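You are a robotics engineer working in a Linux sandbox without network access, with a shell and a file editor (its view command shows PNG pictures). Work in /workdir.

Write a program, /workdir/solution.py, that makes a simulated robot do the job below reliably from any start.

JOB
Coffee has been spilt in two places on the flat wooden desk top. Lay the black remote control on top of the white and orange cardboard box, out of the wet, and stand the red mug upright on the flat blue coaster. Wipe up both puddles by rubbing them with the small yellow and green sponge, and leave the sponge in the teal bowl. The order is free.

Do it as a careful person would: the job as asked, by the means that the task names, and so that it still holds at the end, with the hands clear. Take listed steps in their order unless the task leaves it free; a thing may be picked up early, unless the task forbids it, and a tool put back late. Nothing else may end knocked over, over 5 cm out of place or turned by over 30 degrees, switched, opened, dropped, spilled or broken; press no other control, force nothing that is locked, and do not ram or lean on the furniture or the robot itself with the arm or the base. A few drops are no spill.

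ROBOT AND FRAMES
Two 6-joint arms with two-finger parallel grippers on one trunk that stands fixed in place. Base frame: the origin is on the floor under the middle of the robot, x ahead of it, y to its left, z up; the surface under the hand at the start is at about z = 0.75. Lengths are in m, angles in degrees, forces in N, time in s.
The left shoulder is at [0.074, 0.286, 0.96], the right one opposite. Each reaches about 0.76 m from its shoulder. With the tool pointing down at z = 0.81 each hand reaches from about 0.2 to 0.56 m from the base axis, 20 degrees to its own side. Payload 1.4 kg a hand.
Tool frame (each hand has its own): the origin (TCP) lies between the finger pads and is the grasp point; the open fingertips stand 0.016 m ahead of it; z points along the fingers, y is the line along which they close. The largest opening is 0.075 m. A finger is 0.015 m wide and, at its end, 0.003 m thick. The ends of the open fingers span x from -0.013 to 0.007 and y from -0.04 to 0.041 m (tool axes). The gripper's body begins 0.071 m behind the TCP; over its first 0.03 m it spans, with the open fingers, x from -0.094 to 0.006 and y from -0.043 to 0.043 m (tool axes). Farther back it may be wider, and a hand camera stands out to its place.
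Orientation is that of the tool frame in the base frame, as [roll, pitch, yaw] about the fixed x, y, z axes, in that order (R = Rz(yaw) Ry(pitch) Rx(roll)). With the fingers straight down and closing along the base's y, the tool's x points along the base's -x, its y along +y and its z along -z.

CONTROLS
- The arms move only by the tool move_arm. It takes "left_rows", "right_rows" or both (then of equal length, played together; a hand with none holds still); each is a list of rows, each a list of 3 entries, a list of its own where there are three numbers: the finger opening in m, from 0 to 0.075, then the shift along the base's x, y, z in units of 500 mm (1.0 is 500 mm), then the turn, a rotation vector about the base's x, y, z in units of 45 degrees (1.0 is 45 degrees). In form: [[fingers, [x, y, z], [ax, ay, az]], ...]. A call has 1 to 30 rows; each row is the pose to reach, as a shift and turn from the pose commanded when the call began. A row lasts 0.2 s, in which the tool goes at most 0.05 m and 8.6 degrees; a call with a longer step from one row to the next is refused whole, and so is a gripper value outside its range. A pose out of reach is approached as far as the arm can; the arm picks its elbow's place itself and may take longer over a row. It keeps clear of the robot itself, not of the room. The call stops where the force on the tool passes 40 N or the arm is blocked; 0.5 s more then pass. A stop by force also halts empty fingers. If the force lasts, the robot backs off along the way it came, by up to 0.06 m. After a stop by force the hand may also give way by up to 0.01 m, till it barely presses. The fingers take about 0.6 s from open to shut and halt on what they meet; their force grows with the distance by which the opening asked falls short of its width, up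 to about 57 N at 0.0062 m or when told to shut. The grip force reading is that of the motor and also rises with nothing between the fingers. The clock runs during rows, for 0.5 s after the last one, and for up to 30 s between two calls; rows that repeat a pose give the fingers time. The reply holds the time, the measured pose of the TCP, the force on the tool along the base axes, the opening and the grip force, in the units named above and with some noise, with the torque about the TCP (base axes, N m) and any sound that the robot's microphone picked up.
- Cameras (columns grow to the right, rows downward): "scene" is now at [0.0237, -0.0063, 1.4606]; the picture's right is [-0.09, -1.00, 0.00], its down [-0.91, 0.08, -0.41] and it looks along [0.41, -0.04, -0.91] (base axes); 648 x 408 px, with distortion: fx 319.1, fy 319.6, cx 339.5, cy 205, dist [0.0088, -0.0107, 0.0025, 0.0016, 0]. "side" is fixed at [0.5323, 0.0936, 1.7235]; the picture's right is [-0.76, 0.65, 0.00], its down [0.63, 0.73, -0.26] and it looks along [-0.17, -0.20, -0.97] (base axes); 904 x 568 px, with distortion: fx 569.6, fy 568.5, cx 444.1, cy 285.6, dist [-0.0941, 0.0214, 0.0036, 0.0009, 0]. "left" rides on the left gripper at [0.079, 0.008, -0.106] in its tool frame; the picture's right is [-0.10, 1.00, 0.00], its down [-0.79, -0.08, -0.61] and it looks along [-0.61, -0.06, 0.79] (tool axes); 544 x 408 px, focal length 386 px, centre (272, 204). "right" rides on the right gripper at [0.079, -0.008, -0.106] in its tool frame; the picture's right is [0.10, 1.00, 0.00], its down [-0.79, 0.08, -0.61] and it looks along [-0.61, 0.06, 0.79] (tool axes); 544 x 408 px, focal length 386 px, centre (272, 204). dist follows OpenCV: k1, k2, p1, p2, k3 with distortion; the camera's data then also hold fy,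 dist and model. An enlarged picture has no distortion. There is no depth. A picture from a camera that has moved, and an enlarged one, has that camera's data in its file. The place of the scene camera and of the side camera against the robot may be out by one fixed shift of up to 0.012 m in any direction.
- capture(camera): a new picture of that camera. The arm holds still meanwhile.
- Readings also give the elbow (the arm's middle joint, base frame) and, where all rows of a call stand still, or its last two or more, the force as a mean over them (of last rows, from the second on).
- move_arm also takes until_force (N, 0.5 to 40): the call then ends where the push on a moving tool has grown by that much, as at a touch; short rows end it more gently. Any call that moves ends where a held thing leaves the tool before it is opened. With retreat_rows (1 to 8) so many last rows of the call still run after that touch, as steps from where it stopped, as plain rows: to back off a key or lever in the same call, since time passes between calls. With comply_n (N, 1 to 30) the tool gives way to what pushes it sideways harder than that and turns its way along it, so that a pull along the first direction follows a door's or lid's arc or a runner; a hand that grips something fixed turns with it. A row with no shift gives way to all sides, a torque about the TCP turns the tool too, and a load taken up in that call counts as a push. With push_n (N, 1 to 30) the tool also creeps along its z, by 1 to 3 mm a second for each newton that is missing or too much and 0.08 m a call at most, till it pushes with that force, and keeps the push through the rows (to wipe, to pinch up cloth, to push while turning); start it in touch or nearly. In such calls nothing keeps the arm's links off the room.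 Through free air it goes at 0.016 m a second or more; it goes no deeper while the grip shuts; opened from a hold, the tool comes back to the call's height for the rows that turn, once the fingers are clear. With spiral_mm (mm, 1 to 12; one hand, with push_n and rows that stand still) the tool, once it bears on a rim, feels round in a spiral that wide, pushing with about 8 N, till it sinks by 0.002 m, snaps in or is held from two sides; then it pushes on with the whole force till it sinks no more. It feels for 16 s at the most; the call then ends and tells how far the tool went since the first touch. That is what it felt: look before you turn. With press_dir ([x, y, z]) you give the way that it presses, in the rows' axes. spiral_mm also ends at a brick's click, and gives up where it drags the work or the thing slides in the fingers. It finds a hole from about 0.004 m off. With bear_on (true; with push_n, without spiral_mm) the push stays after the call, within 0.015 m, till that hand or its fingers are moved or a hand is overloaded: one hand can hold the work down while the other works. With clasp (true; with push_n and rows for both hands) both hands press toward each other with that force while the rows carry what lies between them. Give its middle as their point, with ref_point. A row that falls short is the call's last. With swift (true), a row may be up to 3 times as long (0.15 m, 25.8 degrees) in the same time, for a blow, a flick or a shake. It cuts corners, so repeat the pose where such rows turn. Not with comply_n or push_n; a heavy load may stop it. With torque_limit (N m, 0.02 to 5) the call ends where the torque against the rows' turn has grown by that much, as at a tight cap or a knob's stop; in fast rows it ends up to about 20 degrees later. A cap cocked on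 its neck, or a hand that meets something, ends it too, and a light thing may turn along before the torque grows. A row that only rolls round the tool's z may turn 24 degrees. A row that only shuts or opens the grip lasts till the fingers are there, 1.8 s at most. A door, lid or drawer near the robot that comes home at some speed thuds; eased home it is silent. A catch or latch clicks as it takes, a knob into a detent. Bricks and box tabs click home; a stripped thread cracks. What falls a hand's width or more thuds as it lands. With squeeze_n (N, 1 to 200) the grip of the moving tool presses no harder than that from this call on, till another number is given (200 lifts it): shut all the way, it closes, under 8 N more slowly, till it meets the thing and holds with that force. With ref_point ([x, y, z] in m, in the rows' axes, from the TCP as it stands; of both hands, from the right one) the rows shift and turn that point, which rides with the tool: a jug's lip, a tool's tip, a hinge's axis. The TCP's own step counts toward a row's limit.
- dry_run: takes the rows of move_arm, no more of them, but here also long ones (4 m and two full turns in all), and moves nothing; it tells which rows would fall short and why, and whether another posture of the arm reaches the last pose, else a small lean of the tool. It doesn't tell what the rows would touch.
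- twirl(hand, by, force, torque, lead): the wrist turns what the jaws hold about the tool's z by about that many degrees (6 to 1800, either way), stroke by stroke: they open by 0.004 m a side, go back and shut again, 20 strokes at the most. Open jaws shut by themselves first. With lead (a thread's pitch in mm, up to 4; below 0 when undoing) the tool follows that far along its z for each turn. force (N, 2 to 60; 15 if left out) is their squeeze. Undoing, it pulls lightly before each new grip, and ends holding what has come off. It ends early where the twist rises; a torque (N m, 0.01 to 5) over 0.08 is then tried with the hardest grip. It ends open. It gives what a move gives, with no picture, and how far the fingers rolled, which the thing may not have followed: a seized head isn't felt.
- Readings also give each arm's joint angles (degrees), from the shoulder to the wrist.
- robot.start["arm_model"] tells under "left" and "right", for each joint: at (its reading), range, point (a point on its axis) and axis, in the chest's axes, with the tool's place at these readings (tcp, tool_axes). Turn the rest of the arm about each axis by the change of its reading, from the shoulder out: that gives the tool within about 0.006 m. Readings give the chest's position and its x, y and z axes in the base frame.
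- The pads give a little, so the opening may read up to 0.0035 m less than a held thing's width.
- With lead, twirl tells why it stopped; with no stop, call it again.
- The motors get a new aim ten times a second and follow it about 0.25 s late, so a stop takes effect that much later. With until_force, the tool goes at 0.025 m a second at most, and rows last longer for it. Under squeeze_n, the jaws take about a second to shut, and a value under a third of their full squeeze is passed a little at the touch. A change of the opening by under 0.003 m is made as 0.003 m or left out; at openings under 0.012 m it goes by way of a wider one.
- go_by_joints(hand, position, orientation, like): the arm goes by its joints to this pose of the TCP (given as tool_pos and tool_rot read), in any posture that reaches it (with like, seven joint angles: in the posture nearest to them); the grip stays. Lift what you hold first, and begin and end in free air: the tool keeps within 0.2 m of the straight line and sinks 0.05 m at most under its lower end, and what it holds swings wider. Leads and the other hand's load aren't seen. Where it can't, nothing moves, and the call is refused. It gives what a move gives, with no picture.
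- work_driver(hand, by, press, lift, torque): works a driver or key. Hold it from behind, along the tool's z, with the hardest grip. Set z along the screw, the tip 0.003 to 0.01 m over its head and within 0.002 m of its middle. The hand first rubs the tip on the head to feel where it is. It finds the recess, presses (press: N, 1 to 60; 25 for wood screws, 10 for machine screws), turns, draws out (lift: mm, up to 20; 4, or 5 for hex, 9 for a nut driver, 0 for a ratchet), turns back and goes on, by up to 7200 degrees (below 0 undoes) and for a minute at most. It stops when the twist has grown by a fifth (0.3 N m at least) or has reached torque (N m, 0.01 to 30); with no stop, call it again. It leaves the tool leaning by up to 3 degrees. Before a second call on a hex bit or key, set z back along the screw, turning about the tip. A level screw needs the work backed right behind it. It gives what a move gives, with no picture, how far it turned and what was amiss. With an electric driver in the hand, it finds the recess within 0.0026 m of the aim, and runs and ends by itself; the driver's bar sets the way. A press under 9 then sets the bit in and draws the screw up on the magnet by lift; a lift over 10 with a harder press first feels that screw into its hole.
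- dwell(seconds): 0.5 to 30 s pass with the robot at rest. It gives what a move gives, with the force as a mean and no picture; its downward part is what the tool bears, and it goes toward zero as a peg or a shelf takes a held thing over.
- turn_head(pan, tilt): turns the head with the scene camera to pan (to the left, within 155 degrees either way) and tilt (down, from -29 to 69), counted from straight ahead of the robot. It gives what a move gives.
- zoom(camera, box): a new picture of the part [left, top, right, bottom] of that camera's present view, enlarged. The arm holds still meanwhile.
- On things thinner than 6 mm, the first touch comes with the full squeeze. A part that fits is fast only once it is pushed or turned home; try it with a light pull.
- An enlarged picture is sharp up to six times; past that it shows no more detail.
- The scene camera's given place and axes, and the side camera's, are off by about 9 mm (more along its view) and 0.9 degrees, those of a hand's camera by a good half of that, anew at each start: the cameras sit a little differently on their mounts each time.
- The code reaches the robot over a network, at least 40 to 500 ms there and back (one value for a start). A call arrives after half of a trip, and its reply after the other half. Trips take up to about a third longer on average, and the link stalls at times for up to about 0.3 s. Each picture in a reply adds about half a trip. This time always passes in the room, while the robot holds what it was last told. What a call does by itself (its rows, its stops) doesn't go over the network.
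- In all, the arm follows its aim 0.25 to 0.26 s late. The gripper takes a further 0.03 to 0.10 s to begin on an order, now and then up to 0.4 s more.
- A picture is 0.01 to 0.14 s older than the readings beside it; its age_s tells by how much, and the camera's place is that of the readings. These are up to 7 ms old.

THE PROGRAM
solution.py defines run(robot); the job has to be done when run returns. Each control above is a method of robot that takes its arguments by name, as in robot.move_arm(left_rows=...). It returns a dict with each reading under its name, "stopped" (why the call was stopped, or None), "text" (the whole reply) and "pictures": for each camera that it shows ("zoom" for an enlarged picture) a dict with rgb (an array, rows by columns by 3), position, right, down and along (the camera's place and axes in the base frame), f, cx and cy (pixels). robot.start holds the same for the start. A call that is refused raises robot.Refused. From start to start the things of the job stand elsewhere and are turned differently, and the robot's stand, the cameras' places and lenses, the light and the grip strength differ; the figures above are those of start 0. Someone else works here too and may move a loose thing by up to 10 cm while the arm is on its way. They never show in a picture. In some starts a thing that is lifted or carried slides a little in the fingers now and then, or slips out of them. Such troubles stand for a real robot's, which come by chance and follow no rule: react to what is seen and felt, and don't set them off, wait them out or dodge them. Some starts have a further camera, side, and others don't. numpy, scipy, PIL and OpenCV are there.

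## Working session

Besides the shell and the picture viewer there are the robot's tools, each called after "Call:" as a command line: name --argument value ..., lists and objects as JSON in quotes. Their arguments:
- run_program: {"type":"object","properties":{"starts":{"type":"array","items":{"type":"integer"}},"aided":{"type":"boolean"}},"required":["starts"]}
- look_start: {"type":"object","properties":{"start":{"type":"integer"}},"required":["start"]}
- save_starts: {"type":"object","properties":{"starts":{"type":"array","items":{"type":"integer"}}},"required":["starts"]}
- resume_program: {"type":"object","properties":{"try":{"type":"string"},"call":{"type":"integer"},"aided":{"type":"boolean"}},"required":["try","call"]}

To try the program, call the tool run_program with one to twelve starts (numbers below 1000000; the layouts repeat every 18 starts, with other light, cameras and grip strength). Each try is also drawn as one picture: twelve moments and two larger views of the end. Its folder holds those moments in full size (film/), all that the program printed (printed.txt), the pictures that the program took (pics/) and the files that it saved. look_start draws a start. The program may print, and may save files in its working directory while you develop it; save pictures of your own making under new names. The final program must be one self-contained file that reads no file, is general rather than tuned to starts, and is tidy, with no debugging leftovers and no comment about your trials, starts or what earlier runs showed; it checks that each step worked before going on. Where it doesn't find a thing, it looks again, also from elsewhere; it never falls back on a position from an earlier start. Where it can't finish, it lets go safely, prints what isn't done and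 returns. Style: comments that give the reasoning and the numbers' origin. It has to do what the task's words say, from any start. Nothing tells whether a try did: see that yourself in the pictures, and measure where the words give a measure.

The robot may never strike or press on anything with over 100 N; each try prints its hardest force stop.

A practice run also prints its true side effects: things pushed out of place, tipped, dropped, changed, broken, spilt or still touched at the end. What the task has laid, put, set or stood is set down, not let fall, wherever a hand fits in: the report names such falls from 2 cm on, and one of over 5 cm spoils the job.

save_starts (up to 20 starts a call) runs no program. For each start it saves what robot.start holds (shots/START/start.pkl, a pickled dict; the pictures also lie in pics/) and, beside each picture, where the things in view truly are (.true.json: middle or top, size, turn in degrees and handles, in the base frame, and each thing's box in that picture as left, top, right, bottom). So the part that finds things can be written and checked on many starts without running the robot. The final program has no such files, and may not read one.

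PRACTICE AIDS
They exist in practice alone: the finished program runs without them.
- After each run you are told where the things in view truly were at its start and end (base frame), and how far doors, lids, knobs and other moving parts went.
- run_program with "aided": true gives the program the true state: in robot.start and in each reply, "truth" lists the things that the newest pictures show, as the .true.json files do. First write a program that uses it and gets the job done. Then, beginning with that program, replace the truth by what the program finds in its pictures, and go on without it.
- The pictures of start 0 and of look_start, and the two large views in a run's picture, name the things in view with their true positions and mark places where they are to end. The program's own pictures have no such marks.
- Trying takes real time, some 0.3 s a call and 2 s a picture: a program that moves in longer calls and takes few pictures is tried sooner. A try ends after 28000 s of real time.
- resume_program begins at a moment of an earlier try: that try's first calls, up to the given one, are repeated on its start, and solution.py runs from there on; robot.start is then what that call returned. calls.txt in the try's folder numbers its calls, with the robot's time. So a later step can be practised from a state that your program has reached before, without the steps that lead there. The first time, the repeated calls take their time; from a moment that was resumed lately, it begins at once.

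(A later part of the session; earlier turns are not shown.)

```bash
cd /workdir; cat src/a_head.py src/d_desk.py
```

```text
"""Tidy the desk: mug onto the coaster, remote onto the box, wipe up, sponge into the bowl."""
import itertools
import re
from collections import Counter
from dataclasses import dataclass, replace

import cv2
import numpy as np
from scipy.ndimage import map_coordinates
from scipy.optimize import least_squares
from scipy.spatial.transform import Rotation

UP = np.array([0.0, 0.0, 1.0])
DESK_Z = 0.75                  # top of the desk
MAT_Z = 0.753                  # top of the black desk mat
WORK_X = (0.18, 0.82)          # the part of the desk where the things of the job are sought
WORK_Y = (-0.50, 0.45)
OPEN = 0.075                   # widest opening of the fingers


class Setback(Exception):
    """A step did not work out; the hand is put in order and the desk looked over again."""


def turn(vector):
    """Rotation matrix for a rotation vector in degrees."""
    return Rotation.from_rotvec(vector, degrees=True).as_matrix()


def turn_between(start, end):
    """Rotation vector (degrees, base axes) that takes one orientation to another."""
    return Rotation.from_matrix(end @ start.T).as_rotvec(degrees=True)


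def along(yaw):
    """Level unit vector that points to the given yaw."""
    return np.array([np.cos(np.radians(yaw)), np.sin(np.radians(yaw)), 0.0])


def bearing(vector):
    return np.degrees(np.arctan2(vector[1], vector[0]))


def wrap(angle, period=360.0):
    return (angle + period / 2) % period - period / 2


def level_gap(a, b):
    """Distance between two points as seen from above."""
    return float(np.hypot(a[0] - b[0], a[1] - b[1]))



# ------------------------------------------------------------------------------ the desk

SURE = 0.4                     # a thing counts as found where this much of its outline is borne out
NAMES = {"mug", "coaster", "remote", "box", "sponge", "bowl", "wallet"}
SPONGE_IN_BOWL = 0.012         # the bowl's curved wall keeps the sponge this high above the desk
SEATED = 0.05                  # with its middle less than this inside the rim, an end of the sponge lies on it
# The robot's own black platform ends at x = 0.15 and stands up to 0.12 m above the desk.
PLATFORM = Thing(Shape("", 0.60, 0.96, 0.12, 0.001), np.array([-0.15, 0.0, DESK_Z]))


class Desk:
    """The things and the coffee, as the head's camera sees them."""

    def __init__(self, robot, arms):
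        self.robot, self.arms = robot, arms
        self.nearer = 0.0      # how much nearer to the desk the camera is than it reads
        self.things = {}
        self.puddles = []      # each as points on the desk, as it was before any wiping
        robot.turn_head(pan=0.0, tilt=58.0)
        self.whole = View(robot.capture(camera="scene")["pictures"]["scene"])
        ahead = self.whole.cover(np.array([(x, y, DESK_Z) for x in (0.3, 0.75) for y in (-0.25, 0.1)]))
        self.gains = white_balance(self.whole.rgb[ahead > 0])

    def picture(self, middle, reach):
        """An enlarged picture of what lies within reach (m) of a point, with the arms marked."""
        half = reach * self.whole.scale(middle) * self.whole.size / self.whole.size[1]
        half = np.minimum(half, self.whole.size / 2)
        centre = np.clip(self.whole.project(middle), half, self.whole.size - half)
        box = [int(round(edge)) for edge in np.r_[centre - half, centre + half]]
        view = View(self.robot.zoom(camera="scene", box=box)["pictures"]["zoom"], self.gains)
        view.pos = view.pos + self.nearer * self.whole.axes[:, 2]
        view.hide(PLATFORM.corners() + (0.025, 0, 0))
        for arm in self.arms:
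            arm.hide_in(view)
        return view

    def overview(self):
        return self.picture(np.array([0.46, -0.02, DESK_Z]), 0.29)

    def calibrate(self):
        """The camera's distance is out by up to 3 cm, which the size of box and bowl shows."""
        view = self.overview()
        misses = []
        for shape, z in ((BOX, MAT_Z), (BOWL, DESK_Z)):
            sized = refine(view, find(view, shape, z), rise=0.02)[0]
            if sized.support > 0.6:
                misses.append((sized.foot[2] - z) / -self.whole.axes[2, 2])
        self.nearer = float(np.clip(np.mean(misses), -0.04, 0.04)) if misses else 0.0

    def sight(self, view):
        """The things that a picture shows, by name, and the names of those whose last place it shows empty."""
        found, gone = {}, set()

        def note(name, *fits):
            best, kept = max(fits, key=lambda thing: thing.support), None
            if name in self.things and self.things[name].support:
                # Partly hidden, a thing can fit wrongly. So it stays where it was unless clearly more
                # speaks for another place, and much more if the little that shows of it still fits
                # or that place is farther than anybody moves it.
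                kept = refine(view, self.things[name], slack=0.0, twist=0.0)[0]
                fits_still = kept.support > 0.65 * min(3 * share_in_view(view, kept), 1.0)
                is_far = level_gap(best.foot, kept.foot) > 0.13
                needed = max(borne_out(view, kept) + 0.1, 0.6 * fits_still, 0.5 * is_far)
                if kept.support > 0.65 or borne_out(view, best) < needed:
                    best = kept
            if best.support > SURE:
                found[name] = best
            elif kept and kept.support < 0.25 and share_in_view(view, kept) > 0.6:
                gone.add(name)
            return found.get(name, self.things.get(name))

        def lies_on(fit, base, z):
            return base and base.covers(in_line(view, fit, z).foot)

        def placed(fit):
            """Remote and sponge are so low that what shows in line with box or bowl must lie there."""
            for base, z in ((box, MAT_Z + BOX.height), (bowl, DESK_Z + SPONGE_IN_BOWL)):
                if lies_on(fit, base, z):
                    return at_level(view, fit, z)
            return fit

        box, bowl = note("box", find(view, BOX, MAT_Z)), note("bowl", find(view, BOWL, DESK_Z))
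        note("wallet", find(view, WALLET, DESK_Z))
        remotes = [find(view, REMOTE, DESK_Z, placed)]
        if "box" in found:     # there a large dark patch can only be the remote, even if the mat hides an edge
            dark = (view.val < 0.3) * (view.sat < 0.4) * view.cover(box.place(BOX.ring(BOX.height)))
            remotes += [seek(view, Thing(REMOTE, np.r_[patch.mean(axis=0)[:2], box.top]), 0.024)
                        for patch in blobs(view, dark, box.top + REMOTE.height / 2, 2e-3)]
            remotes = [fit for fit in remotes if fit.foot[2] >= box.top and fit.support > SURE] or remotes
        remote = note("remote", *remotes)
        if "remote" in found and remote.foot[2] > MAT_Z:           # lying on the box, it hides much of its outline
            view.hide(remote.corners())
            box = note("box", find(view, BOX, MAT_Z))
        sponge = note("sponge", *(find(view, shape, DESK_Z, placed) for shape in (SPONGE, SPONGE_ON_EDGE)))
        if bowl and ("sponge" not in found or bowl.covers(sponge.foot)):
            # The bowl's wall mirrors the sponge and so blurs its outline; there its colour has to tell.
            for patch in blobs(view, view.evidence("foam"), bowl.top, 2.5e-3):
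                if bowl.covers(patch.mean(axis=0), SEATED):
                    found["sponge"] = Thing(SPONGE, bowl.foot + SPONGE_IN_BOWL * UP)
        mug = refine(view, find_handle(view, find(view, MUG, MAT_Z)))[0]
        mug = note("mug", mug, placed(mug))                        # it may also stand behind the box
        for name in {"mug", "box"} & set(found):
            view.hide(found[name].corners())
        coaster = note("coaster", find(view, COASTER, MAT_Z))
        if "mug" in found and lies_on(mug, coaster, MAT_Z + COASTER.height) and mug.foot[2] < coaster.top:
            found["mug"] = in_line(view, mug, coaster.top)
        return found, gone

    def survey(self, view=None, names=NAMES, by_head=True):
        """Look the desk over. What is hidden keeps its last place; returns the names of what shows."""
        view = view or self.overview()
        for arm in self.arms:
            if arm.load:
                view.hide(arm.carried().balls()[:, :3], 6)
                names = names - {arm.load.name}
        found, gone = self.sight(view)
        self.things = {name: thing for name, thing in self.things.items() if name not in gone & names}
        # What only a hand has seen is left without support, so that the head won't take it for gone.
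        self.things.update({name: replace(found[name], support=found[name].support * by_head)
                            for name in names & set(found)})
        return names & set(found)

    def place_of(self, name):
        if name not in self.things:
            raise Setback(f"the {name} is gone from its place")
        return self.things[name]

    def stands_between(self, name, start, end):
        things = self.things
        return {name, start, end} <= set(things) and any(
            things[name].covers(point, -0.02) for point in np.linspace(things[start].foot, things[end].foot, 12))

    def has_changed(self, arm):
        """Whether a new survey shows something moved, or gone from its place, that may now be in a hand's way."""
        near = {name: thing for name, thing in self.things.items() if level_gap(thing.foot, arm.pos) < 0.28}
        self.survey()
        return any(name not in self.things or level_gap(was.foot, self.things[name].foot) > 0.012
                   for name, was in near.items())

    def bare(self, view):
        """The picture with all things marked, so that only the open desk is left."""
        for thing in self.things.values():
            view.hide(thing.balls()[:, :3], 4)
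        return view

    def find_puddles(self, view):
        """Make the puddles up to two, from the patches of coffee colour that have pale wood all round them."""
        rated = []
        for patch in blobs(self.bare(view), view.evidence("coffee"), DESK_Z, 4e-4, 0.015):
            middle = patch.mean(axis=0)
            ring = view.project(middle + (np.ptp(patch, axis=0).max() / 2 + 0.012)
                                * np.array([along(yaw) for yaw in range(0, 360, 10)]))
            wood = view.sees(ring) & (pick(view.sat, ring) < 0.4) & (pick(view.val, ring) > 0.3)
            if wood.mean() > 0.5 and all(level_gap(middle, known.mean(axis=0)) > 0.06 for known in self.puddles):
                rated.append((wood.mean() * len(patch), patch))
        self.puddles = (self.puddles + [patch for _, patch in sorted(rated, key=lambda entry: -entry[0])])[:2]

    def still_wet(self, puddle):
        """The points round a puddle's place that show coffee, down to a thin film."""
        middle = puddle.mean(axis=0)
        view = self.bare(self.picture(middle, 0.09))
        near = view.cover(puddle, int(0.03 * view.scale(middle))) > 0
        # The wood's own saturation varies by 0.1; a puddle adds 0.5 to it, a drop or a film less.
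        tinted = (view.sat > np.median(view.sat[near]) + 0.15) & (view.hue > 14) & (view.hue < 45)
        patches = blobs(view, tinted & near, DESK_Z, 8e-6)
        return np.vstack(patches + [np.zeros((0, 3))])
```

```bash
cd /workdir; cat src/f_job.py
```

```text
# ------------------------------------------------------------------------------ the job

SPONGE_SQUEEZE = 0.62          # share of its width that the sponge is squeezed to: about 8 N
# What the fingers read in a sound grip. The mug's wall is 4.5 mm thick, but a flat finger
# spans its curve, and the more so the deeper it reaches in.
GRIP_WIDTHS = {"mug": (0.0065, 0.015), "remote": (0.036, 0.047)}
# How far the hand is pressed on to set a thing down (m, see Arm.sink). The mug's 4 N make it hang
# some 20 mm below its aim, so the coaster bears most of them before the press comes up to zero.
PRESS = {"mug": -0.007, "remote": 0.003, "sponge": 0.005}


class Job:
    def __init__(self, robot):
        self.left, self.right = self.arms = [Arm(robot, side) for side in ("left", "right")]
        self.desk = Desk(robot, self.arms)
        self.seen = set()
        self.has_rubbed = self.dry = False
        for arm in self.arms:
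            first = View(robot.start["pictures"][arm.side]), arm.pos, arm.axes
            self.clear_away(arm)
            arm.calibrate([first, (arm.take(), arm.pos, arm.axes)])
        self.desk.calibrate()

    @staticmethod
    def parked(arm):
        """High up at its own side, where it is out of the head's view."""
        return Pose(np.array([0.24, 0.43 * arm.outward, 1.0]), 30 * arm.outward, 0.0)

    def planner(self, arm, *without):
        return Planner(arm, self.desk, without)

    def travel(self, arm, end):
        """Go to a pose clear of everything. A load goes gently and no higher than it must."""
        if not arm.load:
            arm.drop_trim()
        # Under the mug's weight the hand hangs up to 2 cm lower than it reads.
        margin = 0.03 if arm.load and arm.load.shape is MUG else 0.02
        pace = 0.02 if arm.load else 0.03
        way = self.planner(arm).way_to(end, margin, pace)
        arm.play(arm.course(arm.pose, way[0], pace) + way[1:] + arm.course(way[-1], end, pace))
        self.check_load(arm)

    def check_load(self, arm):
        if arm.load and not arm.holds():
            raise Setback(f"the {arm.load.name} has slipped out of the fingers")

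    # -- taking and setting down

    def choose_hold(self, arm, name, places):
        """The hold that suits both the grasp and the places where the thing has to go: (planner, foot, yaw)."""
        thing = self.desk.things[name].shifted(arm.offset)
        # What it lies on is not in the way: the open fingers fit onto the box and into the bowl.
        planner = self.planner(arm, name, *(base for base in ("box", "bowl") if self.rests_on(name, base)))
        rated = [(planner.rate_grasp(hold, thing),
                  against + 4 * planner.overhead(planner.grasp_pose(hold, thing).shifted(0.06 * UP)), hold)
                 for hold, against in holds_for(name, thing)]
        best, best_rating = None, -np.inf
        for grasp, against, hold in sorted(rated, key=lambda entry: entry[1] - entry[0]):
            if grasp > 0 and grasp - against > best_rating:
                ratings, drawbacks, _ = zip(*(there.best_place(hold, foot, yaw) for there, foot, yaw in places))
                rating = min(grasp, *ratings) - against - max(drawbacks)
                if rating > best_rating:
                    best, best_rating = hold, rating
        if best is None:
            raise Setback(f"there is no way to take the {name} where it has to go")
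        return best

    def close_in(self, arm, hold):
        """Bring the open fingers round a thing, guided by the hand's camera."""
        name = hold.name
        planner = self.planner(arm)
        thing = self.desk.things[name].shifted(arm.offset)
        level = self.desk.things[name].foot[2]
        arm.opening = hold.opening
        self.travel(arm, planner.look_pose(hold, thing))
        if self.desk.has_changed(arm):
            raise Setback("something has been moved")
        # Head and hand disagree by up to 3 cm sideways and 2 cm in height.
        view = arm.look()
        thing = search(view, thing, 0.036, [thing.yaw], 0.02)
        thing, lean = refine(view, thing, rise=0.012, lean=3.0, pivot=arm.pos)
        if thing.support < SURE or abs(thing.foot[2] - level) > 0.04:
            raise Setback(f"the {arm.side} hand doesn't find the {name}")
        arm.move(planner.grasp_pose(hold, thing).shifted(NEAR_LOOK * UP), 0.015)
        # From so near only part of the thing shows, so the first look's findings are kept to within 1 cm.
        view = arm.look(lean)
        thing = search(view, thing, 0.008, [thing.yaw], 0.008)
        thing = refine(view, thing, slack=0.005, twist=5.0, rise=0.005, lean=1.5, pivot=arm.pos)[0]
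        if thing.support < SURE:
            raise Setback(f"the {name} isn't under the fingers")
        arm.offset = thing.foot - self.desk.things[name].foot
        for other in self.arms:        # it is mostly the head's error, and so the best first guess for both
            other.offset = other.offset if other.offset.any() else arm.offset
        grasp = planner.grasp_pose(hold, thing)
        arm.move(grasp.at_height(arm.pose.pos[2]))
        # The remote is thinner than the camera's sense of height is good, so the fingertips feel for the desk.
        floor = grasp.pos[2] - (0.012 if name == "remote" else 0.0)
        # Camera and readings are each out by up to 15 mm in height, their mean by less.
        if arm.sink(floor, 0.005, 0.008) and arm.pos[2] > grasp.pos[2] - arm.offset[2] / 2 + 0.014:
            raise Setback(f"the {arm.side} hand has met something on its way down")

    def take(self, arm, hold):
        """Grip a thing and lift it."""
        self.close_in(arm, hold)
        arm.set_opening(SPONGE_SQUEEZE * hold.shape.width if hold.name == "sponge" else 0.0)
        least, most = GRIP_WIDTHS.get(hold.name, (arm.opening - 0.005, arm.opening + 0.005))
        for _ in range(2):
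            if hold.shape is MUG and arm.holds() and arm.width < least + 0.0005:   # only the tips have it: go deeper
                arm.set_opening(hold.opening)
                arm.sink(arm.pos[2] - 0.005, 0.005, 0.005)
                arm.set_opening(0.0)
        if not (arm.holds() and least < arm.width < most):
            raise Setback(f"the fingers didn't close properly on the {hold.name}")
        arm.load, arm.taken_from = hold, self.desk.things.pop(hold.name)
        arm.drop_trim()
        arm.move(replace(arm.pose, pos=arm.pos + 0.045 * UP), 0.012)
        arm.make_up()
        self.check_load(arm)

    def sight_load(self, arm, z):
        """Once the held thing bears on a level, the head sees exactly where it is. Put the offset right by that.

        Returns the correction. The readings are within 2 cm, and a fit of a thing so largely
        hidden is only trusted with half of what shows borne out.
        """
        carried = arm.carried()
        guess = replace(carried, foot=np.r_[carried.foot[:2], z])
        view = self.desk.picture(guess.foot + 0.03 * UP, 0.14)
        view.reveal(guess.shape.looks, "blue", "teal")
        fit = seek(view, guess, 0.02, 0.0)
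        correction = (guess.foot - fit.foot) * (fit.support > 0.48 and level_gap(guess.foot, fit.foot) < 0.026)
        arm.offset = arm.offset + correction
        return correction

    def set_on(self, arm, name, rise):
        """Set the held thing down on another, so high above that one's foot, and let go once it sits right."""
        desk, load = self.desk, arm.load
        desk.survey()
        for attempt in range(5):
            base = desk.place_of(name)
            goal = base.foot + rise * UP
            down = self.planner(arm, name).best_place(load, goal + arm.offset,
                                                      base.yaw if load.shape is REMOTE else None)[2]
            if down is None:
                raise Setback(f"the {name} is out of reach")
            hover = down.shifted((base.top - goal[2] + 0.04) * UP)
            self.travel(arm, hover)
            if desk.has_changed(arm):
                continue
            bears = arm.sink(down.pos[2] - 0.03, PRESS[load.name] + 0.001 * attempt, 0.005)
            self.check_load(arm)
            if bears and not desk.has_changed(arm):
                # Heights read true within 15 mm. If it is higher, it has caught on the bowl's rim or on the box.
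                # The long remote may hang askew, and so touch with one end while its middle is 15 mm up.
                caught = arm.carried().foot[2] > goal[2] + (0.032 if load.shape is REMOTE else 0.02)
                if load.shape is MUG or (caught and load.shape is not REMOTE):
                    self.sight_load(arm, arm.carried().foot[2] if caught else goal[2])
                # The coaster is only 16 mm wider than the mug's foot; box and bowl leave more play.
                play = (0.008 if load.shape is MUG else 0.012) + 0.002 * attempt
                if not caught and level_gap(arm.carried().foot, goal) < play:
                    return self.let_go(arm)
            arm.move(arm.pose.at_height(hover.pos[2]), 0.015)
        raise Setback(f"the {load.name} doesn't come to sit on the {name}")

    def let_go(self, arm):
        """Open the fingers and draw them out, up and back along their own slant."""
        arm.relax(0.004)
        self.desk.things[arm.load.name] = arm.carried()
        arm.set_opening(arm.load.opening)
        arm.load = None
        bowl = self.desk.things.get("bowl")
        if bowl and bowl.covers(arm.pos - arm.offset):
            self.centre_over(arm, bowl.shifted(arm.offset))
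        arm.move(arm.pose.shifted(0.045 * UP - 0.015 * along(arm.pose.heading)), 0.015)

    @staticmethod
    def centre_over(arm, bowl):
        """The sponge settles in the bowl's middle; a finger that leant on it there would roll it out up the wall."""
        view = arm.look()
        bowl = refine(view, search(view, bowl, 0.016, [0.0], 0.012), slack=0.01, rise=0.008, lean=3.0, pivot=arm.pos)[0]
        if bowl.support > SURE:
            across = along(arm.pose.heading + 90)
            arm.move(replace(arm.pose, pos=arm.pos + across * np.clip((bowl.foot - arm.pos) @ across, -0.01, 0.01)))
            arm.make_up()

    def put_aside(self, arm):
        """Set the held thing down on the free place nearest to where it was taken."""
        arm.move(arm.pose.shifted(0.04 * UP), 0.015)
        self.desk.survey()
        planner = self.planner(arm)
        grid = np.arange(-0.12, 0.121, 0.02)
        home = np.r_[arm.taken_from.foot[:2], MAT_Z] + arm.offset
        for shift in sorted((np.array([x, y, 0.0]) for x in grid if x > -0.03 for y in grid), key=np.linalg.norm):
            rating, _, down = planner.best_place(arm.load, home + shift)
            if rating > 0.3:
                self.travel(arm, down.shifted(0.04 * UP))
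                return
        raise Setback(f"there is no free place for the {arm.load.name}")

    def clear_away(self, arm):
        """Bring a hand from wherever it is back to its side, empty."""
        parked = self.parked(arm)
        for attempt in range(4):
            try:
                if arm.load and arm.holds():
                    if attempt < 2:    # after that, wherever it is will have to do
                        self.put_aside(arm)
                    arm.sink(DESK_Z - 0.03 - arm.load.foot[2], PRESS[arm.load.name] + 0.003, 0.005)
                    self.let_go(arm)
                arm.load = None
                if np.linalg.norm(arm.pos - parked.pos) > 0.03:
                    arm.drop_trim()
                    if arm.opening < arm.width + 0.003 and arm.holds():
                        arm.set_opening(min(arm.width + 0.035, OPEN))
                    # At this height the fingers pass over a mug, wherever it may have got to.
                    arm.move(arm.pose.at_height(max(arm.pose.pos[2], 0.885)), 0.025)
                    arm.opening = OPEN
                    self.travel(arm, parked)
                    arm.check_aim()
                return
            except Setback as setback:
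                print(f"While clearing the {arm.side} hand away: {setback}.")

    # -- the steps

    def move_onto(self, name, base_name):
        arm, base = self.left, self.desk.things[base_name]
        goal = base.foot + base.shape.height * UP + arm.offset
        place = self.planner(arm, name, base_name), goal, base.yaw if name == "remote" else None
        self.take(arm, self.choose_hold(arm, name, [place]))
        # Under a load the hand reaches this much farther out than it reads.
        arm.offset = arm.offset - 0.006 * along(bearing(goal - arm.base))
        self.set_on(arm, base_name, base.shape.height)

    def use_sponge(self):
        arm, desk = self.right, self.desk
        # The strokes reach up to 4 cm beyond a puddle's middle.
        places = [puddle.mean(axis=0) for puddle in desk.puddles]
        places = [place + 0.04 * along(bearing(place - arm.base)) for place in places]
        places.append(desk.things["bowl"].foot)
        planner = self.planner(arm, *desk.things)
        self.take(arm, self.choose_hold(arm, "sponge", [(planner, place + arm.offset, None) for place in places]))
        if not self.dry:
            self.wipe_up(arm)
        self.set_on(arm, "bowl", SPONGE_IN_BOWL)

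    def wipe_up(self, arm):
        """Rub wherever the head sees coffee, until it sees none."""
        # From here the hand hides neither the puddles nor the bowl.
        aside = arm.load.pose_for(np.array([0.33, -0.36, DESK_Z + 0.07]), -10.0)
        for rounds_left in range(6, -1, -1):
            self.travel(arm, aside)
            self.desk.survey()
            patches = self.desk.puddles
            if self.has_rubbed:
                patches = [patch for patch in map(self.desk.still_wet, patches) if len(patch)]
            self.dry = not patches
            if self.dry or not rounds_left:
                return
            self.has_rubbed = True
            # The farthest comes last: from there the offset holds best for the bowl.
            for patch in sorted(patches, key=lambda patch: patch[:, 0].mean()):
                self.rub(arm, patch + arm.offset)

    def rub(self, arm, wet):
        poses = self.planner(arm).strokes(arm.load, wet)
        level = poses[0].pos[2]
        self.travel(arm, poses[0].shifted(0.035 * UP))
        arm.drop_trim()
        arm.sink(level - 0.02, 0.003, 0.004)
        level = arm.pose.pos[2]
        correction = self.sight_load(arm, DESK_Z)
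        for pose in poses:
            arm.move(pose.shifted(correction).at_height(level), 0.016)
            self.check_load(arm)
            if level_gap(arm.pos, arm.pose.pos) > 0.028:   # it sticks: press less
                level += 0.003
        arm.move(replace(arm.pose, pos=arm.pos + 0.04 * UP), 0.015)

    # -- what is left to do

    def missing(self):
        """The things of the job that the latest survey didn't show. The coaster may hide under the mug."""
        return NAMES - self.seen - {"wallet"} - ({"coaster"} if self.rests_on("mug", "coaster") else set())

    def outlooks(self):
        """Pictures of the desk, one after the other as they are asked for, and whether each is the head's."""
        yield self.desk.overview(), True
        for side in (0.3, -0.3):       # farther to each side
            yield self.desk.picture(np.array([0.42, side, DESK_Z]), 0.24), True
        for arm in self.arms:          # from the side and high up, a hand sees behind the box and the mug
            try:
                self.travel(arm, Pose(np.array([0.32, 0.38 * arm.outward, 0.98]), -40 * arm.outward, 0.0))
            except Setback as setback:
                print(f"While looking round: {setback}.")
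            view = arm.look()
            self.clear_away(arm)
            yield view, False

    def look_over(self):
        """Survey the desk, and look from elsewhere for what doesn't show."""
        desk, self.seen = self.desk, set()
        for view, by_head in self.outlooks():
            self.seen |= desk.survey(view, self.missing() if self.seen else NAMES, by_head)
            if not self.has_rubbed:    # later on, a smear could pass for a puddle
                desk.find_puddles(view)
            if not self.missing() and (self.has_rubbed or len(desk.puddles) == 2):
                return

    def rests_on(self, name, base, margin=0.0):
        """Whether a thing was just seen on another, with its middle at least a margin inside that one's edge."""
        things = self.desk.things
        return (name in self.seen and {name, base} <= set(things) and things[base].covers(things[name].foot, margin)
                and (base == "bowl" or things[name].foot[2] > things[base].top - 0.003))

    def undone(self):
        """The steps that the latest survey shows not to be done: (words, things needed, action).

        The margins are the radius of the mug's foot and half the remote's width.
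        """
        steps = []
        if not self.rests_on("mug", "coaster", 0.033):
            steps.append(("standing the mug on the coaster", {"mug", "coaster"},
                          lambda: self.move_onto("mug", "coaster")))
        if not self.rests_on("remote", "box", 0.020):
            steps.append(("laying the remote on the box", {"remote", "box"},
                          lambda: self.move_onto("remote", "box")))
        # The mug goes first and so makes room for the hand, unless it has to go round the box, where the remote lies.
        if self.desk.stands_between("box", "mug", "coaster"):
            steps.reverse()
        if not self.dry or not self.rests_on("sponge", "bowl", SEATED):
            steps.append(("leaving the sponge in the bowl" if self.dry else "wiping up the coffee",
                          {"sponge", "bowl"}, self.use_sponge))
        return steps

    def work(self):
        tries = Counter()
        while True:
            self.look_over()
            steps = [step for step in self.undone() if step[1] <= self.seen and tries[step[0]] < 8]
            if not steps:
                return
            # A step that keeps failing lets the next go ahead, which may clear its way.
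            words, _, action = min(steps, key=lambda step: tries[step[0]] // 3)
            tries[words] += 1
            try:
                action()
            except Setback as setback:
                print(f"While {words}: {setback}.")
            for arm in self.arms:
                self.clear_away(arm)


def run(robot):
    job = Job(robot)
    job.work()
    left = [words for words, _, _ in job.undone()]
    if len(job.desk.puddles) < 2:
        left.append("finding both puddles")
    print("Not done: " + "; ".join(left) + "." if left else "All is done.")
```

```bash
cd /workdir; cat src/b_vision.py
```

```text
# ------------------------------------------------------------------------------ the things

@dataclass(frozen=True)
class Shape:
    """An upright block with rounded corners, known by its looks. Sizes are measured, in m."""
    looks: str                 # one or more kinds of evidence, see View.evidence
    length: float
    width: float
    height: float
    corner: float
    bevel: float = 0.0         # how much is cut off its level edges

    @property
    def is_round(self):
        return self.corner >= self.length / 2

    def ring(self, z, inset=0.0):
        """The block's level section at height z, in its own axes."""
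        radius = max(self.corner - inset, 0.0)
        a, b = self.length / 2 - inset - radius, self.width / 2 - inset - radius
        steps = np.linspace(0, 90, 9 if self.is_round else 4)
        return np.array([(sx * a, sy * b, z) + radius * along(90 * quarter + step)
                         for quarter, (sx, sy) in enumerate([(1, 1), (-1, 1), (-1, -1), (1, -1)])
                         for step in steps])


MUG = Shape("red", 0.078, 0.078, 0.095, 0.039)
COASTER = Shape("blue", 0.110, 0.090, 0.014, 0.001, 0.001)
BOX = Shape("carton", 0.170, 0.095, 0.060, 0.001)
REMOTE = Shape("dark smooth", 0.180, 0.040, 0.018, 0.007, 0.004)
BOWL = Shape("teal", 0.132, 0.132, 0.041, 0.066)
SPONGE = Shape("foam", 0.094, 0.064, 0.032, 0.006, 0.002)
SPONGE_ON_EDGE = Shape("foam", 0.094, 0.032, 0.064, 0.004, 0.002)
WALLET = Shape("leather", 0.100, 0.069, 0.013, 0.004, 0.002)
# Middle line of the mug's handle: (distance from the mug's axis, height).
HANDLE = np.array([(0.048, 0.081), (0.060, 0.081), (0.070, 0.070), (0.072, 0.055),
                   (0.066, 0.040), (0.050, 0.028)])
HANDLE_RADIUS = 0.008


@dataclass
class Thing:
    """A shape at a place. For the mug, yaw is the way its handle points."""
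    shape: Shape
    foot: np.ndarray           # middle of its underside
    yaw: float = 0.0
    support: float = 0.0       # share of its outline in view that the picture bore out

    @property
    def top(self):
        return self.foot[2] + self.shape.height

    def place(self, own):
        return own @ turn(self.yaw * UP).T + self.foot

    def own(self, points):
        return (points - self.foot) @ turn(self.yaw * UP)

    def shifted(self, shift):
        return replace(self, foot=self.foot + shift)

    def corners(self):
        s = self.shape
        return self.place(np.vstack([s.ring(0, s.bevel), s.ring(s.bevel),
                                     s.ring(s.height - s.bevel), s.ring(s.height, s.bevel)]))

    def handle(self):
        return self.place(np.c_[HANDLE[:, 0], np.zeros(len(HANDLE)), HANDLE[:, 1]])

    def balls(self):
        """Its surface as balls (x, y, z, r), close enough together to keep it off other things."""
        s = self.shape
        line = s.ring(0)
        ends = np.cumsum(np.linalg.norm(line - np.roll(line, 1, axis=0), axis=1))
        marks = np.arange(0, ends[-1], 0.015)
        ring = np.stack([np.interp(marks, ends, line[:, k], period=ends[-1]) for k in range(3)], axis=1)
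        points = self.place(np.vstack([ring + z * UP for z in np.linspace(0, s.height, 3)]))
        balls = np.c_[points, np.zeros(len(points))]
        return np.vstack([balls, np.c_[self.handle(), np.full(len(HANDLE), HANDLE_RADIUS)]]) if s is MUG else balls

    def covers(self, point, margin=0.0):
        """Whether a point lies over the thing, at least a margin within its outline."""
        s, own = self.shape, np.abs(self.own(point))
        if s.is_round:
            return np.hypot(own[0], own[1]) < s.corner - margin
        return own[0] < s.length / 2 - margin and own[1] < s.width / 2 - margin

    def handle_gap(self, points):
        return np.linalg.norm(points[:, None] - self.handle(), axis=2).min(axis=1) - HANDLE_RADIUS

    def gap(self, points):
        """Distance of each point from the thing; below zero inside it."""
        s, own = self.shape, self.own(points)
        flat = np.abs(own[..., :2]) - (s.length / 2 - s.corner, s.width / 2 - s.corner)
        side = (np.linalg.norm(np.maximum(flat, 0), axis=-1)
                + np.minimum(flat.max(axis=-1), 0) - s.corner)
        above = own[..., 2] - s.height
        gap = np.hypot(np.maximum(side, 0), np.maximum(above, 0)) + np.minimum(np.maximum(side, above), 0)
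        return np.minimum(gap, self.handle_gap(points)) if s is MUG else gap

    def border(self, view):
        """Closed line in space round the part of the thing that shows its colour."""
        if self.shape is BOWL:         # its outer wall mirrors the desk, so only the rim counts
            return self.place(BOWL.ring(BOWL.height))
        if self.shape is not MUG:
            corners = self.corners()
            hull = cv2.convexHull(view.project(corners).astype(np.float32), returnPoints=False)
            return corners[hull.ravel()]
        # The mug is white inside, so only the near half of its wall is red.
        radius = MUG.corner
        half = np.degrees(np.arccos(min(radius / max(level_gap(view.pos, self.foot), 1e-3), 0.9)))
        arc = np.array([along(bearing(view.pos - self.foot) + a) for a in np.linspace(-half, half, 19)])
        return self.foot + np.vstack([arc * (radius - 0.002) + 0.002 * UP,
                                      arc[-1] * radius + 0.012 * UP,
                                      arc[-1] * radius + (MUG.height - 0.002) * UP,
                                      arc[-2:0:-1] * (radius - 0.001) + MUG.height * UP,
                                      arc[0] * radius + (MUG.height - 0.002) * UP,
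                                      arc[0] * radius + 0.012 * UP])


# ------------------------------------------------------------------------------ seeing

WOOD = np.array([1.15, 1.0, 0.885])    # the desk's red, green and blue where the box looks white


def white_balance(pixels):
    """Gains for red, green and blue that take a camera's colour cast out, judged by the desk's wood."""
    pixels = pixels.reshape(-1, 1, 3).astype(np.float32) / 255
    hue, sat, val = cv2.split(cv2.cvtColor(pixels, cv2.COLOR_RGB2HSV))
    wood = pixels[(hue > 5) & (hue < 60) & (sat > 0.1) & (sat < 0.48) & (val > 0.35) & (val < 0.97)]
    if len(wood) < 1000:
        return np.ones(3)
    colour = np.median(wood, axis=0)
    return WOOD * colour[1] / colour


class View:
    """A picture without distortion (a hand's, or an enlarged one) and where it was taken from."""

    def __init__(self, picture, gains=(1.0, 1.0, 1.0)):
        self.rgb = picture["rgb"]
        self.size = np.array(self.rgb.shape[1::-1])
        self.f = picture["f"]
        self.centre = np.array([picture["cx"], picture["cy"]]) - 0.5    # counted in pixel middles
        self.pos = np.array(picture["position"], float)
        self.axes = Rotation.from_matrix(
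            np.array([picture["right"], picture["down"], picture["along"]]).T).as_matrix()
        self.hidden = np.zeros(self.rgb.shape[:2], np.uint8)            # where something is in the way
        balanced = np.where(self.rgb < 255, np.minimum(self.rgb * np.array(gains) / 255, 1), 1)   # glare stays white
        smooth = cv2.GaussianBlur(balanced.astype(np.float32), (0, 0), 0.8)
        self.hue, self.sat, self.val = cv2.split(cv2.cvtColor(smooth, cv2.COLOR_RGB2HSV))

    def project(self, points):
        own = (points - self.pos) @ self.axes
        return own[..., :2] / np.maximum(own[..., 2:], 0.01) * self.f + self.centre

    def on_level(self, pixels, z):
        """Where the pixels' rays meet the level plane at height z."""
        flat = (np.asarray(pixels, float) - self.centre) / self.f
        rays = np.concatenate([flat, np.ones_like(flat[..., :1])], axis=-1) @ self.axes.T
        return self.pos + rays * (z - self.pos[2]) / np.minimum(rays[..., 2:], -1e-3)

    def scale(self, point):
        """Pixels per metre at a point."""
        return self.f / max((point - self.pos) @ self.axes[:, 2], 0.03)

    def cover(self, points, margin=0):
        """Mask of the pixels that the points' hull takes up, widened by a margin in pixels."""
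        hull = cv2.convexHull(np.clip(self.project(points), -3000, 3000).round().astype(np.int32))
        mask = cv2.fillConvexPoly(np.zeros_like(self.hidden), hull, 1)
        return cv2.polylines(mask, [hull], True, 1, 2 * margin + 1)

    def hide(self, points, margin=3):
        self.hidden |= self.cover(points, margin)

    def reveal(self, *colours):
        """The arm is marked generously; where these colours show, on both sides of an edge, it isn't there."""
        plain = np.max([self.evidence(colour) for colour in colours], axis=0).astype(np.uint8)
        self.hidden &= 1 - cv2.erode(cv2.dilate(plain, np.ones((9, 9), np.uint8)), np.ones((15, 15), np.uint8))

    def sees(self, pixels):
        inside = np.all((pixels > 2) & (pixels < self.size - 3), axis=-1)
        return inside & (pick(self.hidden, pixels) == 0)

    def evidence(self, colour):
        """A map that is higher by about 1 on a thing of this colour than around it.

        The bounds lie well outside the spread of hue and saturation that light and
        cameras cause, and between the colours that are alike (mug and wallet, box and
        coffee, bowl and coaster).
        """
        hue, sat, val = self.hue, self.sat, self.val
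        if colour == "dark":           # the remote is at least three times darker than wood or box
            return -np.log(val + 0.06) / np.log(3.0)
        if colour == "smooth":         # on the mat it is no darker, but has less than half of its grain
            log = np.log(self.rgb.mean(axis=2, dtype=np.float32) + 8)
            grain = np.abs(cv2.GaussianBlur(log, (0, 0), 0.8) - cv2.GaussianBlur(log, (0, 0), 1.6))
            grain = cv2.erode(cv2.blur(grain, (7, 7)), np.ones((11, 11), np.uint8))
            dark = (val < 0.35) & (sat < 0.35) & (self.hidden == 0)
            smooth = dark & (grain < 0.5 * np.percentile(np.r_[grain[dark], 0.0], 60))
            return 0.7 * cv2.morphologyEx(smooth.astype(np.float32), cv2.MORPH_CLOSE, np.ones((7, 7)))

        def tint(low, high, least_sat, least_val):
            return ((hue - low) % 360 < high - low) & (sat > least_sat) & (val > least_val)

        if colour == "deep red":
            mask = tint(-15, 11, 0.62, 0.12)
        elif colour == "red":          # toward its outline the glaze mirrors the room and pales
            mask = tint(-15, 11, 0.27, 0.12)
        elif colour == "key":
            mask = tint(-20, 12, 0.42, 0.15)
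        elif colour == "blue":
            mask = tint(204, 240, 0.25, 0.30)
        elif colour == "teal":
            mask = tint(160, 203, 0.18, 0.10)
        elif colour == "foam":         # green, yellow, or yellow that is washed out by glare
            mask = tint(75, 165, 0.18, 0.08) | tint(40, 75, 0.35, 0.12) | tint(48, 75, 0.15, 0.85)
        elif colour == "leather":
            mask = tint(-20, 15, 0.28, 0.06) & (sat < 0.66) & (val < 0.6)
        elif colour == "coffee":
            mask = tint(14, 39, 0.50, 0.06) & (val < 0.62)
        elif colour == "orange":
            mask = tint(14, 42, 0.50, 0.55)
        else:                          # carton: orange or white
            mask = tint(14, 42, 0.50, 0.45) | ((sat < 0.14) & (val > 0.42))
        return mask.astype(np.float32)


def pick(image, pixels):
    """Values of an image at the nearest pixels."""
    u = np.clip(np.rint(pixels[..., 0]).astype(int), 0, image.shape[1] - 1)
    v = np.clip(np.rint(pixels[..., 1]).astype(int), 0, image.shape[0] - 1)
    return image[v, u]


def outline(view, thing, count=120):
    """Points evenly spread along a thing's border in the picture, and their outward normals."""
    line = thing.border(view)
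    line = np.vstack([line, line[:1]])
    pixels = view.project(line)
    sides = np.diff(pixels, axis=0)
    length = np.linalg.norm(sides, axis=1) + 1e-9
    ends = np.cumsum(np.linalg.norm(np.diff(line, axis=0), axis=1) + 1e-9)
    marks = (np.arange(count) + 0.5) / count * ends[-1]
    index = np.searchsorted(ends, marks)
    points = np.stack([np.interp(marks, np.r_[0, ends], line[:, k]) for k in range(3)], axis=1)
    sense = np.sign(cv2.contourArea(pixels.astype(np.float32), oriented=True))
    normals = (sense * np.c_[sides[:, 1], -sides[:, 0]] / length[:, None])[index]
    if thing.shape is MUG:             # no edge shows where the handle, red as well, is in the way
        handle = thing.handle()
        handle = handle[(handle - thing.foot) @ along(bearing(thing.foot - view.pos)) < MUG.corner]
        apart = np.linalg.norm(view.project(points)[:, None] - view.project(handle), axis=2)
        free = np.all(apart > 1.5 * HANDLE_RADIUS * view.scale(thing.foot), axis=1)
        return points[free], normals[free]
    return points, normals


def share_in_view(view, thing):
    return view.sees(view.project(outline(view, thing)[0])).mean()


def borne_out(view, thing):
    """The share of a fit's whole outline, hidden parts included, that the picture bears out."""
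    return thing.support * share_in_view(view, thing)


def trace_edges(contrast, pixels, normals, reach):
    """Along each normal, the best step within reach: its place and its strength from 0 to 1."""
    offsets = np.arange(-reach, reach + 0.1, 0.5)
    spots = pixels + offsets[:, None, None] * normals
    steps = np.clip(contrast(spots, normals), 0, None)
    best = (steps * (1 - 0.3 * np.abs(offsets[:, None]) / reach)).argmax(axis=0)
    near = np.abs(offsets[:, None] - offsets[best]) <= 3
    weights = steps ** 2 * near + 1e-9
    shift = (weights * offsets[:, None]).sum(axis=0) / weights.sum(axis=0)
    return pixels + shift[:, None] * normals, np.minimum(steps[best, np.arange(len(best))], 1.0)


def sample(image, pixels):
    return map_coordinates(image, [pixels[..., 1], pixels[..., 0]], order=1, mode="nearest")


def softened(miss, limit):
    """Misses that count less and less beyond the limit, so that stray edges do no harm."""
    return miss / np.sqrt(1 + (miss / limit) ** 2)


def search(view, guess, span, yaws, rise=0.0):
    """Slide, turn and raise the guess over a grid, and keep the place where its outline fits best."""
    step = 0.004
    depth = max(step * view.scale(guess.foot), 2.0)
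    maps = [cv2.GaussianBlur(view.evidence(kind), (0, 0), depth / 2) for kind in guess.shape.looks.split()]
    shifts = np.array(list(itertools.product(*(np.arange(-far, far + step / 2, step) for far in (span, span, rise)))))
    best, best_score = guess, -np.inf
    for yaw in yaws:
        points, normals = outline(view, replace(guess, yaw=yaw), 60)
        pixels = view.project(points + shifts[:, None])
        steps = np.max([pick(each, pixels - depth * normals) - pick(each, pixels + depth * normals)
                        for each in maps], axis=0)
        # An edge that should show and doesn't counts against a place; of equals, the nearest wins.
        score = ((np.clip(steps, -1, 1) - 0.3) * view.sees(pixels)).mean(axis=1) - np.linalg.norm(shifts, axis=1) / 2
        if score.max() > best_score:
            best_score = score.max()
            best = replace(guess, foot=guess.foot + shifts[score.argmax()], yaw=yaw)
    return best


def refine(view, guess, slack=0.05, twist=20.0, rise=0.0, lean=0.0, pivot=None):
    """Fit a thing's outline to the edges in the picture.

    slack (m), twist (degrees) and rise (m) say how unsure the guess's place, yaw and height
    are. A hand's camera leans by some degrees more than it reads; with lean (degrees) and a
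    pivot (the TCP) that is fitted too, so that the result is right relative to the fingers.
    Returns the thing and the lean as a rotation vector.
    """
    maps = [view.evidence(kind) for kind in guess.shape.looks.split()]
    spread = np.array([slack, slack, rise, 0.0 if guess.shape.is_round else twist, lean, lean])
    pivot = guess.foot if pivot is None else pivot

    def contrast(spots, normals):
        return np.max([sample(each, spots - 2 * normals) - sample(each, spots + 2 * normals) for each in maps], axis=0)

    def posed(state):
        change = state * spread
        thing = replace(guess, foot=guess.foot + change[:3], yaw=guess.yaw + change[3])
        return thing, np.r_[change[4:], 0.0]

    def shown(points, tip):
        return view.project((points - pivot) @ turn(tip) + pivot)

    state = np.zeros(6)
    wide = max(0.007 * view.scale(guess.foot), 5.0)
    for reach in (wide, wide, wide * 0.6, 5.0, 4.0):
        thing, tip = posed(state)
        points, normals = outline(view, thing)
        own = thing.own(points)
        edges, strength = trace_edges(contrast, shown(points, tip), normals, reach)
        weight = strength * view.sees(edges) * (strength > 0.3)

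        def misses(state):
            thing, tip = posed(state)
            return ((shown(thing.place(own), tip) - edges) * normals).sum(axis=1)

        # Neighbouring edge points err together, so each counts as if it were 3 px uncertain.
        state = least_squares(
            lambda s: np.r_[weight * softened(misses(s), reach / 2) / 3, s], state).x
    thing, tip = posed(state)
    matched = (weight > 0) & (np.abs(misses(state)) < max(2.0, wide / 4))
    visible = view.sees(shown(thing.place(own), tip))
    thing.support = matched.sum() / max(visible.sum(), len(own) / 3)
    return thing, tip


def blobs(view, mask, z, least_area, most_area=1.0):
    """Patches of a mask over the work area, largest first, each as its points at height z.

    Streaks, such as the mat's green hem, are left out: a patch has to be at least half as
    wide as a square of the least area.
    """
    width = max(int(0.55 * np.sqrt(least_area) * view.scale(view.on_level(view.centre, z))) | 1, 3)
    mask = (mask > 0.5).astype(np.uint8) & (1 - view.hidden)
    mask = cv2.morphologyEx(mask, cv2.MORPH_OPEN, np.ones((width, width), np.uint8))
    count, labels, stats, middles = cv2.connectedComponentsWithStats(mask)
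    found = []
    for k in np.argsort(-stats[1:, cv2.CC_STAT_AREA]) + 1:
        middle = view.on_level(middles[k], z)
        area = stats[k, cv2.CC_STAT_AREA] / view.scale(middle) ** 2
        if (least_area <= area <= most_area and WORK_X[0] < middle[0] < WORK_X[1]
                and WORK_Y[0] < middle[1] < WORK_Y[1]):
            found.append(view.on_level(np.argwhere(labels == k)[:, ::-1], z))
    return found


def seek(view, guess, span, twist=90.0):
    """The best fit within a span (m) and a twist (degrees) of the guess."""
    steps = 0 if guess.shape.is_round else int(twist / 7.5)
    return refine(view, search(view, guess, span, guess.yaw + 7.5 * np.arange(-steps, steps + 1)))[0]


def find(view, shape, z, placed=lambda fit: fit):
    """The best fit of a shape, sought round the patches of its colour.

    It is taken to stand at height z; placed may put each fit on whatever it lies on.
    """
    level = z + shape.height / 2
    if shape is REMOTE:     # by its red key, or as a smooth dark patch, should it lie keys down
        seeds = [(patch, 0.08) for patch in blobs(view, view.evidence("key"), level, 3e-5, 3e-4)[:4]]
        seeds += [(patch, 0.03) for patch in blobs(view, view.evidence("smooth"), level, 1.5e-3, 1.1e-2)[:3]]
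    elif shape is BOX:      # white is everywhere, so by its orange end
        seeds = [(patch, 0.07) for patch in blobs(view, view.evidence("orange"), level, 5e-4)[:3]]
    else:                   # the sponge may leave no more of the bowl to be seen than its rim
        colours = {MUG: ["deep red"], BOWL: ["teal", "foam"]}.get(shape, [shape.looks])
        seeds = [(patch, 0.04) for patch in blobs(view, sum(map(view.evidence, colours)), level, 3e-4)[:3]]
    seeds = [(np.r_[patch.mean(axis=0)[:2], z], span) for patch, span in seeds]
    fits = [(seek(view, Thing(shape, seed), span), seed) for seed, span in seeds]
    # Much else is dark and has straight edges, so the remote has to lie round its seed and show nearly whole.
    fits = [placed(fit) for fit, seed in fits if shape is not REMOTE or fit.covers(seed, -0.01)]
    fits = [fit for fit in fits if shape is not REMOTE or borne_out(view, fit) > 0.62]
    return max(fits, key=lambda thing: thing.support, default=Thing(shape, np.zeros(3)))


def in_line(view, thing, z):
    """The thing as standing at another height along the same line of sight."""
    half = thing.shape.height / 2
    return replace(thing, foot=view.on_level(view.project(thing.foot + half * UP), z + half) - half * UP)


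def at_level(view, thing, z):
    """The thing fitted anew as standing at another height."""
    return seek(view, in_line(view, thing, z), 0.012, 0.0)


def find_handle(view, mug):
    """Turn the mug to where most of its handle falls on red outside of its body."""
    red = cv2.GaussianBlur(view.evidence("red"), (0, 0), 1.5)
    body = view.cover(mug.corners(), 2)
    yaws = np.arange(-180.0, 180.0, 4.0)
    scores = []
    for yaw in yaws:
        pixels = view.project(replace(mug, yaw=yaw).handle())
        scores.append(((pick(red, pixels) - 0.3) * (pick(body, pixels) == 0)).sum())
    scores = np.convolve(np.tile(scores, 3), np.ones(3), "same")[len(yaws):2 * len(yaws)]
    return replace(mug, yaw=float(yaws[scores.argmax()]))
```

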